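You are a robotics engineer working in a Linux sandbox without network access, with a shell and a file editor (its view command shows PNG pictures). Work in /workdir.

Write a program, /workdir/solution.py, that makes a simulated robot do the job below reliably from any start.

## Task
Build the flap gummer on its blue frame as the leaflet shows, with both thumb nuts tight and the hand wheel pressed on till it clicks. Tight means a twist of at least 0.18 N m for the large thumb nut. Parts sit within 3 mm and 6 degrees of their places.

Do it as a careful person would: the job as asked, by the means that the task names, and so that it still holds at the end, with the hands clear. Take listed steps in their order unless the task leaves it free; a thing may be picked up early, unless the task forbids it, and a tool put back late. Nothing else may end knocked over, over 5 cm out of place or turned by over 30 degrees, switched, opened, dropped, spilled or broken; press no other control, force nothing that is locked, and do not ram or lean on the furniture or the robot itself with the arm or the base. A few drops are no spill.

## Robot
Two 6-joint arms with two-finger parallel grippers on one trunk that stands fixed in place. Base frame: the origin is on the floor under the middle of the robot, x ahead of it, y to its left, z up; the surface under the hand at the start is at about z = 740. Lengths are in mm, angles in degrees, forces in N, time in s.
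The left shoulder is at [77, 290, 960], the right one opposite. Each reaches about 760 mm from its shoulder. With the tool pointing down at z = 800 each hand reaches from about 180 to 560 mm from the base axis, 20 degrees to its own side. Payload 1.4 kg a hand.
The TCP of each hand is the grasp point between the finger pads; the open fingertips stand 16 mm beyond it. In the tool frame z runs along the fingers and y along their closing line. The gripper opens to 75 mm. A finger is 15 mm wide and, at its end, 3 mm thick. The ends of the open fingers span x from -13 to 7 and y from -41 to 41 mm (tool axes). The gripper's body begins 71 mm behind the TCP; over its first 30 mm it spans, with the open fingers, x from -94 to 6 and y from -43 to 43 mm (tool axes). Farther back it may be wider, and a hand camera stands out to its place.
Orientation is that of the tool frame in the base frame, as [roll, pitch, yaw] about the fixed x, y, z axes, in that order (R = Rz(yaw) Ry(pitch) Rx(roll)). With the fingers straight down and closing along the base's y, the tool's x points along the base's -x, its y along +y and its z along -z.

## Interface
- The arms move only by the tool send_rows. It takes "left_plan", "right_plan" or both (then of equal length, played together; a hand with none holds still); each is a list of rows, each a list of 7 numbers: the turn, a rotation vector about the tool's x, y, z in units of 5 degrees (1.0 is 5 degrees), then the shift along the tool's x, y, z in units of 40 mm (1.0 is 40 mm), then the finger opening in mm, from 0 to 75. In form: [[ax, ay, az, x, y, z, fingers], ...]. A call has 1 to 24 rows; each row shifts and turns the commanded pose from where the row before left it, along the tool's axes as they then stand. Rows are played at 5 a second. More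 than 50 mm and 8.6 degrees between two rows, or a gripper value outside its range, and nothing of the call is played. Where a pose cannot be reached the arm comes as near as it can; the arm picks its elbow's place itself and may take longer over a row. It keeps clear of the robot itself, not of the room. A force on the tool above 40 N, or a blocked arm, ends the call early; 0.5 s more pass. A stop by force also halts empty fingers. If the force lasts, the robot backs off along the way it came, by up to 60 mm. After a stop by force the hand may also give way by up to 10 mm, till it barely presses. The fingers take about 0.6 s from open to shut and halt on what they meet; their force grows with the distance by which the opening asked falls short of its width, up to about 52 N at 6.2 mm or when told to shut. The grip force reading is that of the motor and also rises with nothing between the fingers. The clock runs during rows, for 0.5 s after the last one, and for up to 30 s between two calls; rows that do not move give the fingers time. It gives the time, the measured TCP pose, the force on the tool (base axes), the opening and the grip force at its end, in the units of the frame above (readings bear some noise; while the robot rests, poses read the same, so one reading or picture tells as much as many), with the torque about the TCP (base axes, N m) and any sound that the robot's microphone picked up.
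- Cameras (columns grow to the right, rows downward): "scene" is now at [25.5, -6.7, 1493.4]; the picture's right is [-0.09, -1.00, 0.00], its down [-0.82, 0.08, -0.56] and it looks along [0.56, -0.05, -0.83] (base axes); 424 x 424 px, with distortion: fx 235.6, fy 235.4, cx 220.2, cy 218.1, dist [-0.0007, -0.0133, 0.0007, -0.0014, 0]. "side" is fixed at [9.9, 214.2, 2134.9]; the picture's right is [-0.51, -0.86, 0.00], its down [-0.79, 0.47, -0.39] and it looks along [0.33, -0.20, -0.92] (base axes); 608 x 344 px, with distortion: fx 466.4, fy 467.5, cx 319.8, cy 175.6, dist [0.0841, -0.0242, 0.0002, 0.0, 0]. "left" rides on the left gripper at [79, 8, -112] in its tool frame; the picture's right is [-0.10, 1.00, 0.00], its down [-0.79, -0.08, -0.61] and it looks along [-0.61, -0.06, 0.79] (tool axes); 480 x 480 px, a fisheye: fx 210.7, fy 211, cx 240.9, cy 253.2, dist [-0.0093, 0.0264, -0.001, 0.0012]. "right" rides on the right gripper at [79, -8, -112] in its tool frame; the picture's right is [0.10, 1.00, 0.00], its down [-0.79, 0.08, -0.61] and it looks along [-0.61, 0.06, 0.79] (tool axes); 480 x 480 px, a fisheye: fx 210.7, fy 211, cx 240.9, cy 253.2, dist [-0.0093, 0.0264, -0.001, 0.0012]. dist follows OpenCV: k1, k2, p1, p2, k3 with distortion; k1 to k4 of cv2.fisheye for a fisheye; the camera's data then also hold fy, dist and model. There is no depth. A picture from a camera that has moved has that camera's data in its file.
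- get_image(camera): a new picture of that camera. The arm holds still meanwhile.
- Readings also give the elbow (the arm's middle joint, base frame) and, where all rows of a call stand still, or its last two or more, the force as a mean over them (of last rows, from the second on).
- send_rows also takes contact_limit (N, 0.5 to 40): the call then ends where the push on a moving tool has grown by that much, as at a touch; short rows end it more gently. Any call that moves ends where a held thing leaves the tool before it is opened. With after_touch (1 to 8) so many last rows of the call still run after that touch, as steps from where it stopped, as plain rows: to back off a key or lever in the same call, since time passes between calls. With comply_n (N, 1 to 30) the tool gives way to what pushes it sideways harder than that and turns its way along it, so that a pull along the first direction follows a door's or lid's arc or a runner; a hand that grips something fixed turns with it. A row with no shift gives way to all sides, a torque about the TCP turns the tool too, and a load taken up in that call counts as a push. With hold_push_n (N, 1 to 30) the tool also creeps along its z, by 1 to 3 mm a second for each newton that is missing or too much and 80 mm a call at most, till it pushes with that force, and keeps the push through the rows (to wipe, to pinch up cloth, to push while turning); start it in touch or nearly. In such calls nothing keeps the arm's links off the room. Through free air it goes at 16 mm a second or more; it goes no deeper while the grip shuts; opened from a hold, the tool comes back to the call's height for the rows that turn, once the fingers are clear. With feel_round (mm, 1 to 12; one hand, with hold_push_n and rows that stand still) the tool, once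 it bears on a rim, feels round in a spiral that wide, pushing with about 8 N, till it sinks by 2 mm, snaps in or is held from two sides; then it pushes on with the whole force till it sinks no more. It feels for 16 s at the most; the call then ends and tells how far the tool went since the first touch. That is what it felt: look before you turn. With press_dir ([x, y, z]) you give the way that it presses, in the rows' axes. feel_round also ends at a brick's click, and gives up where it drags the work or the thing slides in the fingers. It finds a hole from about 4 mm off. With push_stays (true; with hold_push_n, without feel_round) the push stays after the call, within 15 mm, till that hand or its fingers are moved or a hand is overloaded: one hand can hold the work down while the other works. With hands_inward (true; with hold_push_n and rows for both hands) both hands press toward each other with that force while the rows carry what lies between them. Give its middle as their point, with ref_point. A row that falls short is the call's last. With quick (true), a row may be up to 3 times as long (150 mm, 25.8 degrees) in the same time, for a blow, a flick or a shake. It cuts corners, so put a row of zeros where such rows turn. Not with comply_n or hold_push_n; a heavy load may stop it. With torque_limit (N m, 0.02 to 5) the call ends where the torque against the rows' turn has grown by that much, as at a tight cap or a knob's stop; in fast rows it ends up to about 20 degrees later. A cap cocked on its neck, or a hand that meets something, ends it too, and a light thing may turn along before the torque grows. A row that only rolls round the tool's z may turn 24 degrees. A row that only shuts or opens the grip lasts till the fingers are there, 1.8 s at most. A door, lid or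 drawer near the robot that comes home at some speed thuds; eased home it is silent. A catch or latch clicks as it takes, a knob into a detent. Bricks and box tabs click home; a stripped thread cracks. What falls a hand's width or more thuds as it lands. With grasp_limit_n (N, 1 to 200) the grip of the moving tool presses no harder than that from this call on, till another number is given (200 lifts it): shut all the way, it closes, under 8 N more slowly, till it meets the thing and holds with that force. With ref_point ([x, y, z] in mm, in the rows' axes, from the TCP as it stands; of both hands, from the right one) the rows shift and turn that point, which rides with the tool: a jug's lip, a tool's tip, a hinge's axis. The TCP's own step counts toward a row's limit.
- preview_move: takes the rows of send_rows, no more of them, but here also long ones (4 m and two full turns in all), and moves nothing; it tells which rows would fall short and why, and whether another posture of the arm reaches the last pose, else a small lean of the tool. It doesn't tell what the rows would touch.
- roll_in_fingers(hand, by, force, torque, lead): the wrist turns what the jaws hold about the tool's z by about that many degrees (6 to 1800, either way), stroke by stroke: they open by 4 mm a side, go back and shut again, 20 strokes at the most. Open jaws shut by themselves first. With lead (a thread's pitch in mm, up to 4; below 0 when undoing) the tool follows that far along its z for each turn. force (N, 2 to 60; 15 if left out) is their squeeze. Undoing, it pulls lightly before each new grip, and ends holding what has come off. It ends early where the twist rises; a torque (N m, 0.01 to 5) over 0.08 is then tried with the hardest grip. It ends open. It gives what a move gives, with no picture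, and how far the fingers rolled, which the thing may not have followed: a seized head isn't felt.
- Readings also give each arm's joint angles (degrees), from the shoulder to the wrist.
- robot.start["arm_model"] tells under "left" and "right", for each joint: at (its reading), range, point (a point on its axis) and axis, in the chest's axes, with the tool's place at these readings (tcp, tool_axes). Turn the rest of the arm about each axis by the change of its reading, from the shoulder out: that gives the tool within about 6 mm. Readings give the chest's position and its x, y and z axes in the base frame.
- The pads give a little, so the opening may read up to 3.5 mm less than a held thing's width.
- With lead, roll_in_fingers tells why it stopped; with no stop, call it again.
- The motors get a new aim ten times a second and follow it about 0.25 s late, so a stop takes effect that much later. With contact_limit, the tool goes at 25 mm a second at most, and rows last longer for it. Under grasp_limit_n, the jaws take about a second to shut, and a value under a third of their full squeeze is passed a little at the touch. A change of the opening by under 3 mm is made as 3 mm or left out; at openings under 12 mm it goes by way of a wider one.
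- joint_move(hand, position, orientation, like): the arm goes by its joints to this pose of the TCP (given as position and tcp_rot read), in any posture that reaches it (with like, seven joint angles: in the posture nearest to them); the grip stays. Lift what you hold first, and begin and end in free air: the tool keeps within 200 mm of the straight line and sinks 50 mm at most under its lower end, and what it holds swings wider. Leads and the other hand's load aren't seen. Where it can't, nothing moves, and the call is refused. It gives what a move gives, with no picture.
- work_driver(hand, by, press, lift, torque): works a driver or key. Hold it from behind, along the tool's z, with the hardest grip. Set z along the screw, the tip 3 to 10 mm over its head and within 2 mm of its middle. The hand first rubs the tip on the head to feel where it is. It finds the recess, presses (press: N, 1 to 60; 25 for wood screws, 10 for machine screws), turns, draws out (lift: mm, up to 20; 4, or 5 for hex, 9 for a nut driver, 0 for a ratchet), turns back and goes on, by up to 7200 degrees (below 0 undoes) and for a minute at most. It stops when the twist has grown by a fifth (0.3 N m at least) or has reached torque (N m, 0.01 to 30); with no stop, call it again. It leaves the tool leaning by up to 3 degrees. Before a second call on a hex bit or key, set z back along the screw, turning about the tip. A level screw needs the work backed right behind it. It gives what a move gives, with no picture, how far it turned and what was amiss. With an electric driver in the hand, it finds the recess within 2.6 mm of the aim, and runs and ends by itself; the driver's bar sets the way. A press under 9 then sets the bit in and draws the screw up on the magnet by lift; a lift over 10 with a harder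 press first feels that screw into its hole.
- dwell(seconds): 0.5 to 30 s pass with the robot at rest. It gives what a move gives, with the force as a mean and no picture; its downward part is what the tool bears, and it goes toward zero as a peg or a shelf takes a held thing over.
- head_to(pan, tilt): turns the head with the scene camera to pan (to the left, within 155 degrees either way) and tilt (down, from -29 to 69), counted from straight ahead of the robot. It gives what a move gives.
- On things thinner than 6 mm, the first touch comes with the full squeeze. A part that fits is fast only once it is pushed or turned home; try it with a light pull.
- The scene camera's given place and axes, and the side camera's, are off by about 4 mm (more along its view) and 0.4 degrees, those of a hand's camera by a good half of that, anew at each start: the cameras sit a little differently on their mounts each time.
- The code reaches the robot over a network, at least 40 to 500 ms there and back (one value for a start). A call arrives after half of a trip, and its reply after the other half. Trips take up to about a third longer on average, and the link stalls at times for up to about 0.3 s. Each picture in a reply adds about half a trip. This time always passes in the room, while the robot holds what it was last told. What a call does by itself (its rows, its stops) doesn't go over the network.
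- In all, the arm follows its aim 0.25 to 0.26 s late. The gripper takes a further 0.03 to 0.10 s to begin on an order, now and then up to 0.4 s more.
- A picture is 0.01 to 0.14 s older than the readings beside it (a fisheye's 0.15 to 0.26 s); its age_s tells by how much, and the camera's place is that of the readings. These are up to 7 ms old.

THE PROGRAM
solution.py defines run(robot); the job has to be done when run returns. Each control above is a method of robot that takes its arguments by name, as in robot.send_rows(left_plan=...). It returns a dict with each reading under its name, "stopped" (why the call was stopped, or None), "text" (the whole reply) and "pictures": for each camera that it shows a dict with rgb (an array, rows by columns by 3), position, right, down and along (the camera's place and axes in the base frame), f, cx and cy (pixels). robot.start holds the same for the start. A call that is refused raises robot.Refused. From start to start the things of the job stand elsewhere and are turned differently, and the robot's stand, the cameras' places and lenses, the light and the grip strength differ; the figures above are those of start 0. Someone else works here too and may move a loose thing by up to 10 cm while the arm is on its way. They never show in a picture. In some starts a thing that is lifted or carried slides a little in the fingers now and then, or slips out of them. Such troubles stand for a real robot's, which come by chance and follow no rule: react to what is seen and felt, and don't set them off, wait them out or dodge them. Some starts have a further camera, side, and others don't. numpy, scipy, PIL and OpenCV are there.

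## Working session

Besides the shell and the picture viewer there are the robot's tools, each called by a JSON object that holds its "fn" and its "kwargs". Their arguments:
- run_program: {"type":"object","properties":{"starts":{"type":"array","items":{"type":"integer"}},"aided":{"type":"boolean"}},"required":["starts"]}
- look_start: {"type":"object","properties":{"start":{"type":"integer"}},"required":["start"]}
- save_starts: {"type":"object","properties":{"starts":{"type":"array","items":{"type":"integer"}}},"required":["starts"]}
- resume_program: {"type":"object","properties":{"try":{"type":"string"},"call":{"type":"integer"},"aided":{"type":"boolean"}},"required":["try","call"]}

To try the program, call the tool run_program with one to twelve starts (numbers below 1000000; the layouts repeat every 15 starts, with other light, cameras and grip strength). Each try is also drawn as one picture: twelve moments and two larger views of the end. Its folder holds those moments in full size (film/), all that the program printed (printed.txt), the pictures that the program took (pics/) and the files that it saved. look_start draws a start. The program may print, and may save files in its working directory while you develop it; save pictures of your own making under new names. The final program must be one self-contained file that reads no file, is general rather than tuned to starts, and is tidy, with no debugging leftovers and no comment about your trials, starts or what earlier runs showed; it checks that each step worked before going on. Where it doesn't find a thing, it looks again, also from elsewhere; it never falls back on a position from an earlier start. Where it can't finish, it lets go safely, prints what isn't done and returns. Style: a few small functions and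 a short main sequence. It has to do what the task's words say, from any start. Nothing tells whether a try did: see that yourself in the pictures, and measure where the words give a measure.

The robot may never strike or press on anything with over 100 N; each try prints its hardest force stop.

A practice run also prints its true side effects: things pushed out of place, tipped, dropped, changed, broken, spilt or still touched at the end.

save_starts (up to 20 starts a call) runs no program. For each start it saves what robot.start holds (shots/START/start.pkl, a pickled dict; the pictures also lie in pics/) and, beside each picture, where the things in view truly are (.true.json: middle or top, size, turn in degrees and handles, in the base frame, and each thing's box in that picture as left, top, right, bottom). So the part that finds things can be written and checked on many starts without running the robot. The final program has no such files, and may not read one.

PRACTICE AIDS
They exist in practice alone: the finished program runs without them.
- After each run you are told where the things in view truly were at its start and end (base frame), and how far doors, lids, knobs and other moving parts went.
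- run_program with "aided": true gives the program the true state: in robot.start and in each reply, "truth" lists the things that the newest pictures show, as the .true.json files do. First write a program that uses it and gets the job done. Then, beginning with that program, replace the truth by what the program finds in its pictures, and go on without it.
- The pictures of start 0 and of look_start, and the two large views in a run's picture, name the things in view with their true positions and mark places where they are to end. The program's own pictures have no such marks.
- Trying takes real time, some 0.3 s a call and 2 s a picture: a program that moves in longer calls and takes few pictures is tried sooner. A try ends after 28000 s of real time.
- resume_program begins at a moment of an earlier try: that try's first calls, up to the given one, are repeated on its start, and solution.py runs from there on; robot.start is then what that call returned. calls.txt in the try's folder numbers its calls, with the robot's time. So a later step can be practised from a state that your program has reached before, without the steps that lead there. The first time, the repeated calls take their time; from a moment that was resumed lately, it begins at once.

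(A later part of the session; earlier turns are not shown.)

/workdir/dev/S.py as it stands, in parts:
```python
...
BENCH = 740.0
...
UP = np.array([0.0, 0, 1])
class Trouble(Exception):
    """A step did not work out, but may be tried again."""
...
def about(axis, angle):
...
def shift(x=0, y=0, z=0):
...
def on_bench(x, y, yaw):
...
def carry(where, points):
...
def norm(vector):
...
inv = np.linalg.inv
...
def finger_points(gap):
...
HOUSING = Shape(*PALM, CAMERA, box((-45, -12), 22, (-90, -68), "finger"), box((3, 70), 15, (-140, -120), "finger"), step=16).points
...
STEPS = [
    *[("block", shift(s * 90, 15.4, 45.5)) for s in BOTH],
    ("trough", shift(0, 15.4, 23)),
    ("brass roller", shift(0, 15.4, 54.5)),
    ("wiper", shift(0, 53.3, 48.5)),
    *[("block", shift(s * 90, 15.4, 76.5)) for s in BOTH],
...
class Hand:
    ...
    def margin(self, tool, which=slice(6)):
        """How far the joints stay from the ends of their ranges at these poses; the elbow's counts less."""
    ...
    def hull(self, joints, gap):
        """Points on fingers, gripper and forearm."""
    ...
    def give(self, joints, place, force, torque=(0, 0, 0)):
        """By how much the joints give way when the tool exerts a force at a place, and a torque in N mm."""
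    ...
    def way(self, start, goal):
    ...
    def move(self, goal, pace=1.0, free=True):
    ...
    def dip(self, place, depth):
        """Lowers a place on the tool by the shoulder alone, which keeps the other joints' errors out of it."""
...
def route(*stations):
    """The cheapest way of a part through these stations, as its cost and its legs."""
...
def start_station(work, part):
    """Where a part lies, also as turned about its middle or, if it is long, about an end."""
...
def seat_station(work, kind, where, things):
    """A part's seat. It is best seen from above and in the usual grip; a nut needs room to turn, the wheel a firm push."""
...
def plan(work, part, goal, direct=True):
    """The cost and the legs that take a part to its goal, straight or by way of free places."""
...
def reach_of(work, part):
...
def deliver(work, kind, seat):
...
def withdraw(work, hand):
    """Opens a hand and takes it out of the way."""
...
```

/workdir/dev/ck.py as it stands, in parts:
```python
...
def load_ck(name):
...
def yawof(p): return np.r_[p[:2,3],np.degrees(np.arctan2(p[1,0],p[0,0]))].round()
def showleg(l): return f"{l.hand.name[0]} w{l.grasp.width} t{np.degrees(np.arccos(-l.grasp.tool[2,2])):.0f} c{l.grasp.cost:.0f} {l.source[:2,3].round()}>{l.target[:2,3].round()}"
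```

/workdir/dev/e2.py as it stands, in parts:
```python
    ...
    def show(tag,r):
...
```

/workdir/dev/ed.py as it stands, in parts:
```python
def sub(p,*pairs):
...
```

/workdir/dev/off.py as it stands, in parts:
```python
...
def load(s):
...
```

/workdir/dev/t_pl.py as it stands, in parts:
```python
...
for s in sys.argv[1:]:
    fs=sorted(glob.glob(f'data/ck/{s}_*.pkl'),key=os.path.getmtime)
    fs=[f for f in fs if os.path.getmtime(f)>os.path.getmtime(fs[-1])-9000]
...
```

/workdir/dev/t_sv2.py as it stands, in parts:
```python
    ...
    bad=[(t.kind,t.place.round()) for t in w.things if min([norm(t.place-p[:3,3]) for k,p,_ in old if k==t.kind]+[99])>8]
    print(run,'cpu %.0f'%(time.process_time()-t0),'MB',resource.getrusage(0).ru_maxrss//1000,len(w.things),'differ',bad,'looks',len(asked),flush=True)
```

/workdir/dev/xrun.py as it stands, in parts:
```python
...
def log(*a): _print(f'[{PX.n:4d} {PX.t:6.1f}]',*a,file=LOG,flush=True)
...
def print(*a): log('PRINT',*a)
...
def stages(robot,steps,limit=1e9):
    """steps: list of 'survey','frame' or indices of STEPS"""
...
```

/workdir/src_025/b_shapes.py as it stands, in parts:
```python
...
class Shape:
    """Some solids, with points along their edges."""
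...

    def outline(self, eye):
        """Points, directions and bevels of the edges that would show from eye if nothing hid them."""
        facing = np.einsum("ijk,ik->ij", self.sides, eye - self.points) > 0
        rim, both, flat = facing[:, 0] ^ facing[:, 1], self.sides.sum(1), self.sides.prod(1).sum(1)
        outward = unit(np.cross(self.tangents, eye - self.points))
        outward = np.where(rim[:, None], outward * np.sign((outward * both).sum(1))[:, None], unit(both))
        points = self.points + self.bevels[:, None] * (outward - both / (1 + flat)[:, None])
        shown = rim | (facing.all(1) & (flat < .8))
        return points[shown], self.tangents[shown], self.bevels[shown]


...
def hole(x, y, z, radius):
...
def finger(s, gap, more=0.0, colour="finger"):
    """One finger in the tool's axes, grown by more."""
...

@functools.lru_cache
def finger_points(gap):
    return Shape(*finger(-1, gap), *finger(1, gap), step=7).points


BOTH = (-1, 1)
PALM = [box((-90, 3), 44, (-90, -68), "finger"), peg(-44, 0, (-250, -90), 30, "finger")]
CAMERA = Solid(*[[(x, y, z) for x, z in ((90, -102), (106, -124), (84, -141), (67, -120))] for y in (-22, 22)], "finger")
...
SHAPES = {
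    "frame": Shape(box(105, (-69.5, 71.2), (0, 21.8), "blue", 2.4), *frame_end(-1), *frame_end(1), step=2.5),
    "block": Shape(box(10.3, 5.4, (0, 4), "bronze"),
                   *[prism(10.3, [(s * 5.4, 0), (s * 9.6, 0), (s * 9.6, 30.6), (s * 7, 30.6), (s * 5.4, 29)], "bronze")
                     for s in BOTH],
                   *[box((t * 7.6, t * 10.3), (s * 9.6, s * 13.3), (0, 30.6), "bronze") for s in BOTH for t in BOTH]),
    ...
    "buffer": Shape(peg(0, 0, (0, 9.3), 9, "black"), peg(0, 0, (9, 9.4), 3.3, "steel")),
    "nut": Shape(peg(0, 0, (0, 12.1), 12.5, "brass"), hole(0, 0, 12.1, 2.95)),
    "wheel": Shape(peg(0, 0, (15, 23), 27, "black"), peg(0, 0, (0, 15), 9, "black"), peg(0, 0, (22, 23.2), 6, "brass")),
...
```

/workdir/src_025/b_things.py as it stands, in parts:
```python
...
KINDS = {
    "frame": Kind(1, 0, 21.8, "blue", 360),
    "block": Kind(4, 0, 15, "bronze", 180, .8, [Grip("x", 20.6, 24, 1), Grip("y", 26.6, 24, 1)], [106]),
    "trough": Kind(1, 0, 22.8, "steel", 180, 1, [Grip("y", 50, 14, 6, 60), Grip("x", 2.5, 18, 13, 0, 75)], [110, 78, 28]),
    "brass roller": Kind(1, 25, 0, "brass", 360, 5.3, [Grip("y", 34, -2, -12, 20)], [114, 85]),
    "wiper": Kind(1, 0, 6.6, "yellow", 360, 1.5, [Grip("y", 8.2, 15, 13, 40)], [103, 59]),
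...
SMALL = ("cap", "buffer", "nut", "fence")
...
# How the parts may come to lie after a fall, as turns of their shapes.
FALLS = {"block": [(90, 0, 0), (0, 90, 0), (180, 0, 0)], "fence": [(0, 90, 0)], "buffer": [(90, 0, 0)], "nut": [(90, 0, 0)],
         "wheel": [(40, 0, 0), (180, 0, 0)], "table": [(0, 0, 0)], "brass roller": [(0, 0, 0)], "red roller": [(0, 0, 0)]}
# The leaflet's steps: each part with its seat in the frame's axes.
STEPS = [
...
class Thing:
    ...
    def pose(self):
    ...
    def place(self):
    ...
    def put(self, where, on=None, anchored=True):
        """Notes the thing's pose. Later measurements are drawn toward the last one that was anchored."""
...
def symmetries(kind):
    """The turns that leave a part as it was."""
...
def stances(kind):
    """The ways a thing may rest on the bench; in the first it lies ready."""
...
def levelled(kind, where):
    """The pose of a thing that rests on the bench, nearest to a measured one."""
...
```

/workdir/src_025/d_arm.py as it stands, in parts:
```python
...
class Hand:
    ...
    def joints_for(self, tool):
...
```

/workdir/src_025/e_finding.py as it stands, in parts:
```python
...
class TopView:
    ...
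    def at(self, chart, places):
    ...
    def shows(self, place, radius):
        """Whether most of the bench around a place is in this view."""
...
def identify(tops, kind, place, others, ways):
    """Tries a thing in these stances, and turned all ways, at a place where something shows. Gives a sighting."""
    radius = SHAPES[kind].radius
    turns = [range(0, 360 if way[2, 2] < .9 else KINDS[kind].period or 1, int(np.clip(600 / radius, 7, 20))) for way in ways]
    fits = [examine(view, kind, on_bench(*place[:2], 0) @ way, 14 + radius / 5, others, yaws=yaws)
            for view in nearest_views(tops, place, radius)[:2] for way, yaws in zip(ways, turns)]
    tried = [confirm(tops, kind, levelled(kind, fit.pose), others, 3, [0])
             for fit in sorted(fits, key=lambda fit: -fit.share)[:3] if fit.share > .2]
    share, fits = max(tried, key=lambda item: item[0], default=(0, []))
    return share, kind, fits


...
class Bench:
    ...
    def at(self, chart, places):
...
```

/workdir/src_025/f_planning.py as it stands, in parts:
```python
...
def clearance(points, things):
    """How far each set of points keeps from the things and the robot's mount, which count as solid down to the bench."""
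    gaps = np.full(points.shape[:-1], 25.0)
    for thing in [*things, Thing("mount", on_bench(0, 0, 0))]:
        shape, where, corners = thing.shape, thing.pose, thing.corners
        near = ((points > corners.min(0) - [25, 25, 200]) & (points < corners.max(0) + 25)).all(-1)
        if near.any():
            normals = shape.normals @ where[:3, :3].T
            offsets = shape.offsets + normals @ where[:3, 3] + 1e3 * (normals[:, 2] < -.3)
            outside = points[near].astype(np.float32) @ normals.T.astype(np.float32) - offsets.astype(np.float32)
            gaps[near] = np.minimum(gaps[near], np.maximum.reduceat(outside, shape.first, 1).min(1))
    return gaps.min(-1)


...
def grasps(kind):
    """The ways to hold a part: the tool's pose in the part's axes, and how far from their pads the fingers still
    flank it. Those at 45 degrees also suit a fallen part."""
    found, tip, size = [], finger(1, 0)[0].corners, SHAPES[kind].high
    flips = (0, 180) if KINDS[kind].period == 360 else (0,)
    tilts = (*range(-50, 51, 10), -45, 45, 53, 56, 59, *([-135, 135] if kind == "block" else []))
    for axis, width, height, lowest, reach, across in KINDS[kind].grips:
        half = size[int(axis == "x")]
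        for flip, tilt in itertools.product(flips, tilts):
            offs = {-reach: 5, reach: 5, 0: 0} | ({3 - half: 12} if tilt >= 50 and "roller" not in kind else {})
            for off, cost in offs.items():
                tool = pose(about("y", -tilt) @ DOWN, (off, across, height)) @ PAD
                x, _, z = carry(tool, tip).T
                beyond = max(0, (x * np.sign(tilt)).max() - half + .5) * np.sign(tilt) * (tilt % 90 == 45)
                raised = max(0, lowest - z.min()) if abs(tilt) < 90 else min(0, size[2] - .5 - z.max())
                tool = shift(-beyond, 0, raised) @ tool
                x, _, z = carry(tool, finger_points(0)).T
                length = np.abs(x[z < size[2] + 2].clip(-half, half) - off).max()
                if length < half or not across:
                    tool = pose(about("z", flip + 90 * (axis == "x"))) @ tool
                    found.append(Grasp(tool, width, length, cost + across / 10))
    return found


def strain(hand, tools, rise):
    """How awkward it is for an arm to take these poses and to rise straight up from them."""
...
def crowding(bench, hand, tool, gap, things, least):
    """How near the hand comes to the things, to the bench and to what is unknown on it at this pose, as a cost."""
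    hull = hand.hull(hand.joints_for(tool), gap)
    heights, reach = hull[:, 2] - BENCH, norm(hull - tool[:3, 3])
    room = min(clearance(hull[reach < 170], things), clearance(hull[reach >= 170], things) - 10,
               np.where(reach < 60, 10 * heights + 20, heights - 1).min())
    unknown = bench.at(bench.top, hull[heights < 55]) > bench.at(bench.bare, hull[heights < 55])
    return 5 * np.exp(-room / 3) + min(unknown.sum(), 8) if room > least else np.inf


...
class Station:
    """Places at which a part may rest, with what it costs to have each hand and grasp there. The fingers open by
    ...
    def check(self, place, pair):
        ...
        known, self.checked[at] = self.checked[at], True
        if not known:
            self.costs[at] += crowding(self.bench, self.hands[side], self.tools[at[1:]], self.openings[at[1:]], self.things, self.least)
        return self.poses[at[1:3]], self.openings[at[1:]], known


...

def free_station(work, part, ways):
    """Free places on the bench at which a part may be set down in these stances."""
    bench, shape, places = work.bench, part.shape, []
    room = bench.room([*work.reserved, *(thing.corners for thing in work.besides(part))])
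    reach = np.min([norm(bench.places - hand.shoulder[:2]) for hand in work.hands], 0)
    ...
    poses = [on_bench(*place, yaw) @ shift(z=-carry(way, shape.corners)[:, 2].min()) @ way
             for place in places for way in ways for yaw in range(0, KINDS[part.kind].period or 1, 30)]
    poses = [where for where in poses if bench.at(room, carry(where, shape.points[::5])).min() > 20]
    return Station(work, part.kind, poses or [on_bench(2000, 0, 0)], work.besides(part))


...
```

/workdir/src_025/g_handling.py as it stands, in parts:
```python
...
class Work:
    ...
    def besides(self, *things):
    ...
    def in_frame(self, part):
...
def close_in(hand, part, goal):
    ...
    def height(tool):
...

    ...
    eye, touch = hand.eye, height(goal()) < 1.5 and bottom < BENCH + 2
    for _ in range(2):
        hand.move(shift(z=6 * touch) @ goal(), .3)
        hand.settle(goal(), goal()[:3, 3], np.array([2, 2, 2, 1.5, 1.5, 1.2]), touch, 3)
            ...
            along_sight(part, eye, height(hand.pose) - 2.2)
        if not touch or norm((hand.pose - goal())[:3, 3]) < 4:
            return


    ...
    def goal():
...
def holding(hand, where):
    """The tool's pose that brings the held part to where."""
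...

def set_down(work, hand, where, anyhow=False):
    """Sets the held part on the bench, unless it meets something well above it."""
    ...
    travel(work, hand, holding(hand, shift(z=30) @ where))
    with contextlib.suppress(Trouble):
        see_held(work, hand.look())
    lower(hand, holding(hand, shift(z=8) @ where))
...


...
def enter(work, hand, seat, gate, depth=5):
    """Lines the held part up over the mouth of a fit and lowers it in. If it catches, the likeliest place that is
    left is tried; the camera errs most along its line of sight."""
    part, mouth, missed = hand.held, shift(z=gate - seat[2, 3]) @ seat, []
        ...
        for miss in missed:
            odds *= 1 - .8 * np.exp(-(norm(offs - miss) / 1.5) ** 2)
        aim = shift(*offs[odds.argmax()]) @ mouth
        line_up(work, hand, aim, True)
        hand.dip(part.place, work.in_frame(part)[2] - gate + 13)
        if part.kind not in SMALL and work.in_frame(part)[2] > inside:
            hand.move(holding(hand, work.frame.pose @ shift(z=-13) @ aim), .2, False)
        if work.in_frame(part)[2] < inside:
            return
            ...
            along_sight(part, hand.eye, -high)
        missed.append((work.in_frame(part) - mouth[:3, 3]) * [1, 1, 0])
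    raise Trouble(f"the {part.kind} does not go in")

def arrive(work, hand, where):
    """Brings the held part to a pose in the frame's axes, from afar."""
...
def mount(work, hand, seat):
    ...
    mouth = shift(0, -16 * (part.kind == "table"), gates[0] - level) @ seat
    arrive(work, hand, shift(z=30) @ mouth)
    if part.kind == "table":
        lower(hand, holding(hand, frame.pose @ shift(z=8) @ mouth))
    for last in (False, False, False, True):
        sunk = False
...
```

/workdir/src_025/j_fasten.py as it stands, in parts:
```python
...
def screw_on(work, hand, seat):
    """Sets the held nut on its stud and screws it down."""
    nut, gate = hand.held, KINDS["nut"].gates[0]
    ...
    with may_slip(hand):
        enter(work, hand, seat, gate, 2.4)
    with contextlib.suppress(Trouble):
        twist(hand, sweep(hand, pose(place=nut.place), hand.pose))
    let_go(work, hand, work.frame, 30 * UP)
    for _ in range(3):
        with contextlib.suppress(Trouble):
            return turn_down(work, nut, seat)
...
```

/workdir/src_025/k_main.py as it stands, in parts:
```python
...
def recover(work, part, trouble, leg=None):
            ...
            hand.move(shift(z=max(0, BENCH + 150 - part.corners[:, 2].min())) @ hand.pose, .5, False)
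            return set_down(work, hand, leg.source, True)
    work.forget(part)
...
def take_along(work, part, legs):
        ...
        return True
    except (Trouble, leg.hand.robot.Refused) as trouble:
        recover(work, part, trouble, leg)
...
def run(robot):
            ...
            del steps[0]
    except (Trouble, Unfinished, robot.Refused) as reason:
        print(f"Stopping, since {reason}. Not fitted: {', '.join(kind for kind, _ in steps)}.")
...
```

View /tmp/o.png

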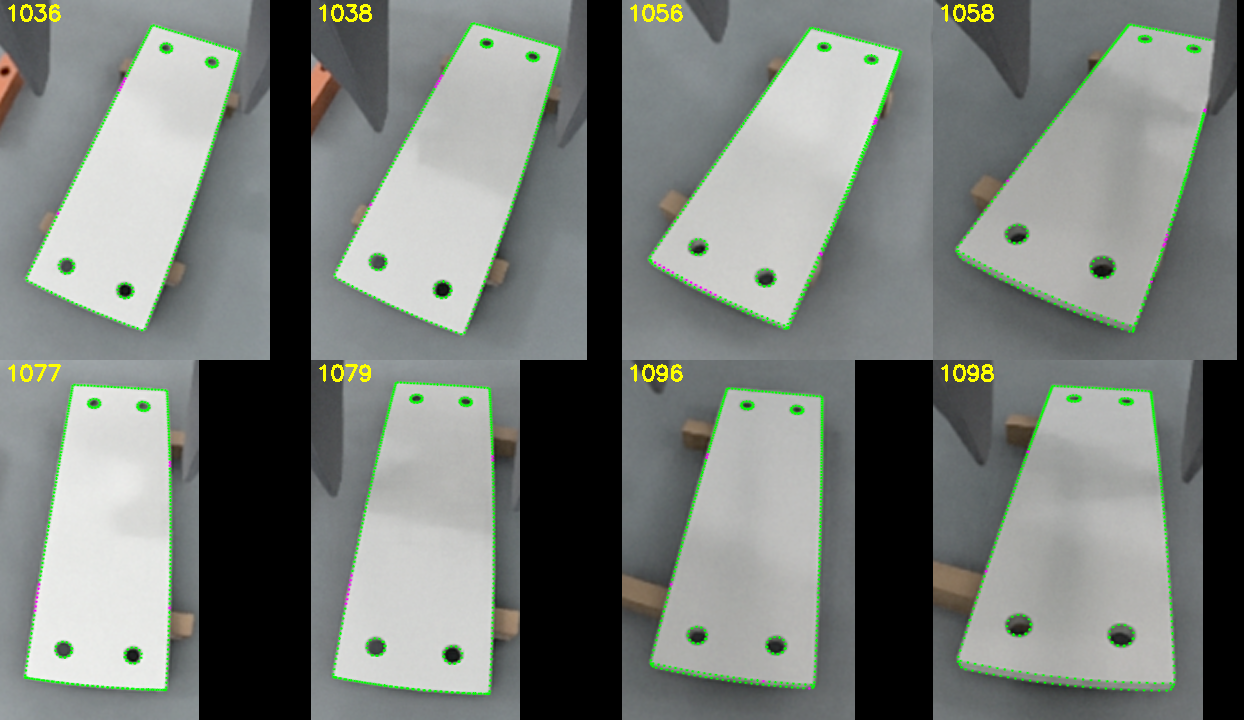

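```bash
cd /workdir
grep -n "finger_points\|PALM\|HOUSING" src/*.py | cut -c1-140; ./py - <<'E'
from ed import sub
sub('b_shapes.py','''    def outline(self, eye):''','''    def distance(self, points, more=0):
        """About how far these points lie outside, with the faces moved outward by more."""
        outside = np.float32(points) @ np.float32(self.normals.T) - np.float32(self.offsets + more)
        return np.maximum.reduceat(outside, self.first, -1).min(-1)

    def outline(self, eye):''',
'''BOTH = (-1, 1)
''','''@functools.lru_cache
def gripper(gap):
    return Shape(*finger(-1, gap), *finger(1, gap), *PALM, step=50)


BOTH = (-1, 1)
''',
'''hole(0, 0, 12.1, 2.95)),''','''hole(0, 0, 12.1, 2.95), hole(0, 0, .2, 2.95)),''')
sub('b_things.py','''"buffer": [(90, 0, 0)], "nut": [(90, 0, 0)],
         "wheel": [(40, 0, 0), (180, 0, 0)], "table": [(0, 0, 0)], "brass roller": [(0, 0, 0)], "red roller": [(0, 0, 0)]}''',
'''"buffer": [(90, 0, 0)],
         "nut": [(90, 0, 0), (180, 0, 0)], "wheel": [(40, 0, 0), (180, 0, 0)], "table": [(0, 0, 0)],
         "brass roller": [(0, 0, 0)], "red roller": [(0, 0, 0)]}''')
sub('e_finding.py','''    """Tries a thing in these stances, and turned all ways, at a place where something shows. Gives a sighting."""
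    radius = SHAPES[kind].radius
''','''    """Tries a thing in these stances, and turned all ways, at a place where something shows. Gives a sighting.
    Whether a nut is upside down does not show."""
    radius, ways = SHAPES[kind].radius, ways[:2 if kind == "nut" else None]
''')
sub('f_planning.py','''            normals = shape.normals @ where[:3, :3].T
            offsets = shape.offsets + normals @ where[:3, 3] + 1e3 * (normals[:, 2] < -.3)
            outside = points[near].astype(np.float32) @ normals.T.astype(np.float32) - offsets.astype(np.float32)
            gaps[near] = np.minimum(gaps[near], np.maximum.reduceat(outside, shape.first, 1).min(1))
    return gaps.min(-1)''','''            underside = shape.normals @ where[2, :3] < -.3
            gaps[near] = np.minimum(gaps[near], shape.distance(carry(inv(where), points[near]), 1e3 * underside))
    return gaps.min(-1, initial=25)''',
'''*([-135, 135] if kind == "block" else []))''','''*([-135, 135] if kind in ("block", "nut") else []))''',
'''    room = min(clearance(hull[reach < 170], things), clearance(hull[reach >= 170], things) - 10,
               np.where(reach < 60, 10 * heights + 20, heights - 1).min())
''','''    corners = carry(inv(tool), np.vstack([np.zeros(3), *(thing.corners for thing in things)]))
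    room = min(clearance(hull[reach < 170], things), clearance(hull[reach >= 170], things) - 10,
               gripper(round(gap)).distance(corners).min(), np.where(reach < 60, 10 * heights + 20, heights - 1).min())
''',
'''def free_station(work, part, ways):
    """Free places on the bench at which a part may be set down in these stances."""''','''def free_places(work, part, ways):
    """Poses in which a part may be set down on the free bench in these stances."""''',
'''             for place in places for way in ways for yaw in range(0, KINDS[part.kind].period or 1, 30)]
    poses = [where for where in poses if bench.at(room, carry(where, shape.points[::5])).min() > 20]
    return Station(work, part.kind, poses or [on_bench(2000, 0, 0)], work.besides(part))
''','''             for place in places for way in ways for yaw in range(0, period or 1 + 330 * (abs(way[2, 2]) < .5), 30)]
    return [where for where in poses if bench.at(room, carry(where, shape.points[::5])).min() > 20] or [on_bench(2000, 0, 0)]


def free_station(work, part, ways):
    return Station(work, part.kind, free_places(work, part, ways), work.besides(part))
''',
'''    bench, shape, places = work.bench, part.shape, []
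''','''    bench, shape, period, places = work.bench, part.shape, KINDS[part.kind].period, []
''',
'''        if not known:
''','''        if not known and np.isfinite(self.costs[at]):
''')
sub('g_handling.py','''    for _ in range(2):
        hand.move(shift(z=6 * touch) @ goal(), .3)''','''    for _ in range(3):
        hand.move(shift(z=6 * touch) @ goal(), .3)''',
'''        if not touch or norm((hand.pose - goal())[:3, 3]) < 4:''','''        if norm((hand.pose - goal())[:3, 3]) < 4:''',
'''def set_down(work, hand, where, anyhow=False):''','''def suits(work, hand, where):
    """Whether the held part can be brought to a pose, the way it now lies in the fingers."""
    tool, others = holding(hand, where), work.besides(hand.held)
    return hand.margin(tool) > -2 and np.isfinite(crowding(work.bench, hand, tool, hand.gap, others, -6))


def resting_place(work, hand, source):
    """Where to set the held part down again: where the tool took it, if that still suits, or at a free place."""
    part = hand.held
    where = levelled(part.kind, source @ part.local)
    if "roller" in part.kind or suits(work, hand, where):
        return where
    places = np.vstack([place @ symmetries(part.kind) for place in free_places(work, part, [shift(0, 0, -BENCH) @ where @ shift()])])
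    costs = strain(hand, holding(hand, places), 30)
    return next((places[i] for i in np.argsort(costs)[:40] if suits(work, hand, places[i])), where)


def set_down(work, hand, where, anyhow=False):''',
'''free_places(work, part, [shift(0, 0, -BENCH) @ where @ shift()])''','''free_places(work, part, [pose(where[:3, :3])])''',
'''            odds *= 1 - .8 * np.exp(-(norm(offs - miss) / 1.5) ** 2)
        aim = shift(*offs[odds.argmax()]) @ mouth
''','''            odds *= 1 - .6 * np.exp(-(norm(offs - miss) / 1.5) ** 2)
        aim = shift(*offs[odds.argmax()]) @ mouth
''',
'''        if part.kind not in SMALL and work.in_frame(part)[2] > inside:
            hand.move(holding(hand, work.frame.pose @ shift(z=-13) @ aim), .2, False)
''','''        for push in (0, 2.5, -2.5):
            if part.kind not in SMALL and work.in_frame(part)[2] > inside:
                hand.lead = hand.give(hand.joints, part.place, push * work.frame.pose[:3, 1])
                hand.move(holding(hand, work.frame.pose @ shift(z=-13) @ aim), .2, False)
                hand.lead = np.zeros(6)
''',
'''        missed.append((work.in_frame(part) - mouth[:3, 3]) * [1, 1, 0])''','''        missed += [offs[odds.argmax()], (work.in_frame(part) - mouth[:3, 3]) * [1, 1, 0]]''',
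'''If it catches, the likeliest place that is
    left is tried; the camera errs most along its line of sight."""''','''If it catches, a large part is rubbed to
    and fro; then the likeliest place that is left is tried. The camera errs most along its line of sight."""''',
'''    arrive(work, hand, shift(z=30) @ mouth)
''','''    arrive(work, hand, shift(z=30) @ mouth)
    if not suits(work, hand, frame.pose @ seat):
        raise Trouble(f"the {part.kind} has slid too far in the fingers")
''')
sub('j_fasten.py','''    """Sets the held nut on its stud and screws it down."""''','''    """Sets the held nut on its stud and screws it down. One that sinks right over the stud is upside down."""''',
'''        enter(work, hand, seat, gate, 2.4)
''','''        enter(work, hand, seat, gate, 3.2)
        hand.dip(nut.place, 4)
        if work.in_frame(nut)[2] < seat[2, 3] + 3:
            nut.put(nut.pose @ pose(about("y", 180), (0, 0, nut.shape.high[2])), hand)
            raise Trouble("the nut is upside down")
''')
sub('k_main.py','''return set_down(work, hand, leg.source, True)''','''return set_down(work, hand, resting_place(work, hand, leg.source @ leg.grasp.tool), True)''',
'''    except (Trouble, leg.hand.robot.Refused) as trouble:''','''    except (Trouble, ValueError, leg.hand.robot.Refused) as trouble:''',
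'''        with contextlib.suppress(Trouble):
            if advance''','''        with contextlib.suppress(Trouble, ValueError):
            if advance''',
'''    except (Trouble, Unfinished, robot.Refused) as reason:''','''    except (Trouble, Unfinished, ValueError, robot.Refused) as reason:''')
E
dev/mk.sh; (./py dev/t_pl.py 70 69 29 19 66 & ./py dev/t_pl.py 61 53 58 48 71; wait) 2>&1 | tail -20 | sed 's/ 0s\]/]/g'
```

```text
src/b_shapes.py:118:def finger_points(gap):
src/b_shapes.py:123:PALM = [box((-90, 3), 44, (-90, -68), "finger"), peg(-44, 0, (-250, -90), 30, "finger")]
src/b_shapes.py:125:HOUSING = Shape(*PALM, CAMERA, box((-45, -12), 22, (-90, -68), "finger"), box((3, 70), 15, (-140, -120), "finger"), step
src/c_vision.py:32:        self.gripper = Shape(*finger(-1, hand.gap, 1.2), *finger(1, hand.gap, 1.2), *PALM, step=50)
src/d_arm.py:96:        gripper = np.vstack([finger_points(round(gap)), HOUSING])
src/f_planning.py:41:                x, _, z = carry(tool, finger_points(0)).T
src/g_handling.py:141:    return next((gap for gap in gaps if clearance(carry(tool, finger_points(gap)), others) > 6), min(least, 75))
src/g_handling.py:154:        return carry(tool, finger_points(round(hand.opening)))[:, 2].min() - part.corners[:, 2].min()
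61 tow2/14(5s) 0:9/1 1:9/1 2:10/1 3:12/1 4:10/1 5:9/1 6:21/1 7:11/1 8:13/1 9:23/2 10:13/1 11:13/1 12:20/2[r235] 13:41/2[l235] 14:16/1 15:20/1 16:15/1 17:17/1
70 tow2/13(11s) 0:9/1 1:9/1 2:11/1 3:12/1 4:20/1 5:9/1 6:13/1 7:10/1 8:23/2 9:24/2 10:13/1 11:21/2 12:10/1[r235] 13:23/2[l235] 14:23/2 15:33/2 16:20/1 17:25/2
53 12:19/2[l235] 13:16/1[r240] tow1/5(3s) 0:10/1 1:9/1 2:10/1 3:12/1 4:18/1 5:13/1 6:18/2 7:9/1 8:22/2 9:19/1 10:15/1 11:14/1 12:19/2[l235] 13:10/1[r240] 14:16/1 15:16/1 16:23/2 17:12/1
69 14:16/1 15:inf/0 tow2/11(3s) 0:9/1 1:9/1 2:11/1 3:12/1 4:26/2 5:15/1 6:25/1 7:11/1 8:12/1 9:21/2 10:13/1 11:13/1 12:10/1[l235] 13:18/1[l235] 14:17/1 15:inf/0
58 tow2/13(6s) 0:9/1 1:9/1 2:10/1 3:12/1 4:9/1 5:9/1 6:13/1 7:10/1 8:12/1 9:19/1 10:13/1 11:13/1 12:9/1[r235] 13:22/2[l235] 14:17/1 15:18/1 16:15/1 17:25/2
29 13:15/1[r235] 14:16/1 15:15/1 tow1/7(2s) 0:10/1 1:10/1 2:10/1 3:13/1 4:9/1 5:13/1 6:21/2 7:10/1 8:17/1 9:19/1 10:15/1 11:24/2 12:19/2[l240] 13:19/1[r235] 14:16/1 15:15/1 16:22/2 17:15/1
48 tow2/13(4s) 0:10/1 1:9/1 2:10/1 3:12/1 4:9/1 5:12/1 6:19/1 7:10/1 8:12/1 9:11/1 10:13/1 11:14/1 12:10/1[r240]
19 tow2/12(2s) 0:9/1 1:9/1 2:inf/0 3:13/1 4:18/2 5:9/1 6:12/1 7:11/1 8:16/1 9:18/1 10:14/1 11:18/1 12:13/1[r235] 13:18/1[r240] 14:16/1 15:16/1 16:18/1 17:13/1
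71 tow3/21(5s) 0:10/1 1:10/1 2:10/1 3:12/1 4:10/1 5:17/1 6:20/2 7:11/1 8:18/1 9:27/2 10:15/1 11:14/1 12:22/2[l235] 13:10/1[r240] 14:16/1 15:30/1 16:22/2 17:12/1
66 tow2/14(3s) 0:9/1 1:17/1 2:11/1 3:15/1 4:20/1 5:10/1 6:25/2 7:12/1 8:17/1 9:13/1 10:23/1 11:inf/0 12:23/2[l240] 13:23/2[r235]
```

```bash
cd /workdir && ./py - <<'E'
from ed import sub
sub('d_arm.py','''        gripper = np.vstack([finger_points(round(gap)), HOUSING])
        return np.concatenate([carry(tool, gripper),''','''        front = np.vstack([finger_points(round(gap)), HOUSING])
        return np.concatenate([carry(tool, front),''')
E
cat > dev/x10.py <<'E'
def turn_down(work,nut,seat):
    log('STUB turn_down');nut.put(work.frame.pose@shift(z=8)@seat,work.frame)
def fliptest(work):
    seat=STEPS[12][1];nuts=[p for p in work.loose if p.kind=='nut'];nuts.sort(key=lambda p:reach_of(work,p));nut=nuts[0]
    for p in nuts[1:]: p.kind='spare'
    KINDS['nut']=KINDS['nut']._replace(count=1)
    nut.put(nut.pose@pose(about('y',180),(0,0,12.1)))
    try: deliver(work,'nut',seat)
    except (Trouble,Unfinished) as e: log('GAVE UP flip',e)
def run(robot):
    global GO_ON,TRIES,HARD
    GO_ON,TRIES,HARD=True,10,1750
    work=stages(robot,['survey','frame','fliptest',4,15,16])
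    HARD=1e9
    for hand in sorted(work.hands,key=lambda hand:hand.pose[2,3]): withdraw(work,hand)
E
dev/mk.sh dev/xrun.py dev/x10.py; cat > /tmp/t.py <<'E'
from ck import *
import sys
for s in (69,70,71,66,48,19,61):
    fs=sorted(glob.glob(f'data/ck/{s}_*.pkl'),key=os.path.getmtime)[::-1]
    f=next(f for f in fs if pickle.load(gzip.open(f,'rb'))['tag']==12);w=load_ck(os.path.basename(f)[:-4]);t0=time.process_time()
    nut=min([p for p in w.loose if p.kind=='nut'],key=lambda p:reach_of(w,p));nut.put(nut.pose@pose(about('y',180),(0,0,12.1)))
    kind,seat=STEPS[12];c,legs=plan(w,nut,seat_station(w,kind,w.frame.pose@seat,w.besides(nut)))
    print(s,'%.0f'%c,'self %.0f'%route(*[start_station(w,nut)]*2)[0],[showleg(l)+' up%.1f'%l.target[2,2]+' ylev%.1f'%(l.target@l.grasp.tool)[2,1] for l in legs],'cpu %.0f'%(time.process_time()-t0))
    l=legs[0];h=l.hand;h.held=nut;nut.put(l.source);h.joints=h.joints_for(l.source@l.grasp.tool);h.gap=25;nut.put(l.source,h)
    print('  rest',yawof(resting_place(w,h,l.source@l.grasp.tool)),yawof(resting_place(w,h,shift(400,0,0)@l.source@l.grasp.tool)),'cpu %.0f'%(time.process_time()-t0))
import resource;print(resource.getrusage(0).ru_maxrss//1000)
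E
./py /tmp/t.py
```

```text
69 inf self 11 [] cpu 6Traceback (most recent call last):
  File "/tmp/t.py", line 9, in <module>
    l=legs[0];h=l.hand;h.held=nut;nut.put(l.source);h.joints=h.joints_for(l.source@l.grasp.tool);h.gap=25;nut.put(l.source,h)
      ~~~~^^^
IndexError: list index out of range
```

```bash
cd /workdir && ls src dev && wc -l src/*.py && cat /tmp/t.py
```

```text
dev:
S.py
__pycache__
arm.py
asm.py
base.py
ck.py
cl.sh
crop.py
dips.py
drops.py
e1.py
e2.py
e3.py
e4.py
ed.py
ent.py
entries.py
heldset.py
heldtest.py
heldvar.py
lay.py
lg.sh
m_frame.py
m_frame2.py
m_grip.py
m_grip2.py
m_kin.py
m_long.py
m_long2.py
m_scene.py
m_scene2.py
m_scene3.py
mk.sh
mkworld.py
mtools.py
near.py
nl.sh
off.py
ov.sh
path.py
pecks.py
raw.py
replay.py
ring.py
shares.py
show.py
smo.py
stack.py
sv.sh
t_bias.py
t_dips.py
t_err.py
t_f.py
t_l.py
t_mosaic.py
t_near.py
t_palm.py
t_pl.py
t_plan.py
t_reach.py
t_rest.py
t_site.py
t_slip.py
t_survey.py
t_sv2.py
t_tow.py
t_truecal.py
t_truecal2.py
t_truecal3.py
tools.py
vis.py
vis0.py
x1.py
x10.py
x2.py
x3.py
x4.py
x5.py
x6.py
x7.py
x8.py
x9.py
xlib.py
xrun.py
zoom.py
zs.py

src:
a_geometry.py
b_shapes.py
b_things.py
c_vision.py
d_arm.py
e_finding.py
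f_planning.py
g_handling.py
h_survey.py
i_frame.py
j_fasten.py
k_main.py
    86 src/a_geometry.py
   160 src/b_shapes.py
   111 src/b_things.py
   189 src/c_vision.py
   217 src/d_arm.py
   311 src/e_finding.py
   190 src/f_planning.py
   427 src/g_handling.py
    88 src/h_survey.py
   185 src/i_frame.py
   143 src/j_fasten.py
    95 src/k_main.py
  2202 total
from ck import *
import sys
for s in (69,70,71,66,48,19,61):
    fs=sorted(glob.glob(f'data/ck/{s}_*.pkl'),key=os.path.getmtime)[::-1]
    f=next(f for f in fs if pickle.load(gzip.open(f,'rb'))['tag']==12);w=load_ck(os.path.basename(f)[:-4]);t0=time.process_time()
    nut=min([p for p in w.loose if p.kind=='nut'],key=lambda p:reach_of(w,p));nut.put(nut.pose@pose(about('y',180),(0,0,12.1)))
    kind,seat=STEPS[12];c,legs=plan(w,nut,seat_station(w,kind,w.frame.pose@seat,w.besides(nut)))
    print(s,'%.0f'%c,'self %.0f'%route(*[start_station(w,nut)]*2)[0],[showleg(l)+' up%.1f'%l.target[2,2]+' ylev%.1f'%(l.target@l.grasp.tool)[2,1] for l in legs],'cpu %.0f'%(time.process_time()-t0))
    l=legs[0];h=l.hand;h.held=nut;nut.put(l.source);h.joints=h.joints_for(l.source@l.grasp.tool);h.gap=25;nut.put(l.source,h)
    print('  rest',yawof(resting_place(w,h,l.source@l.grasp.tool)),yawof(resting_place(w,h,shift(400,0,0)@l.source@l.grasp.tool)),'cpu %.0f'%(time.process_time()-t0))
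import resource;print(resource.getrusage(0).ru_maxrss//1000)
```

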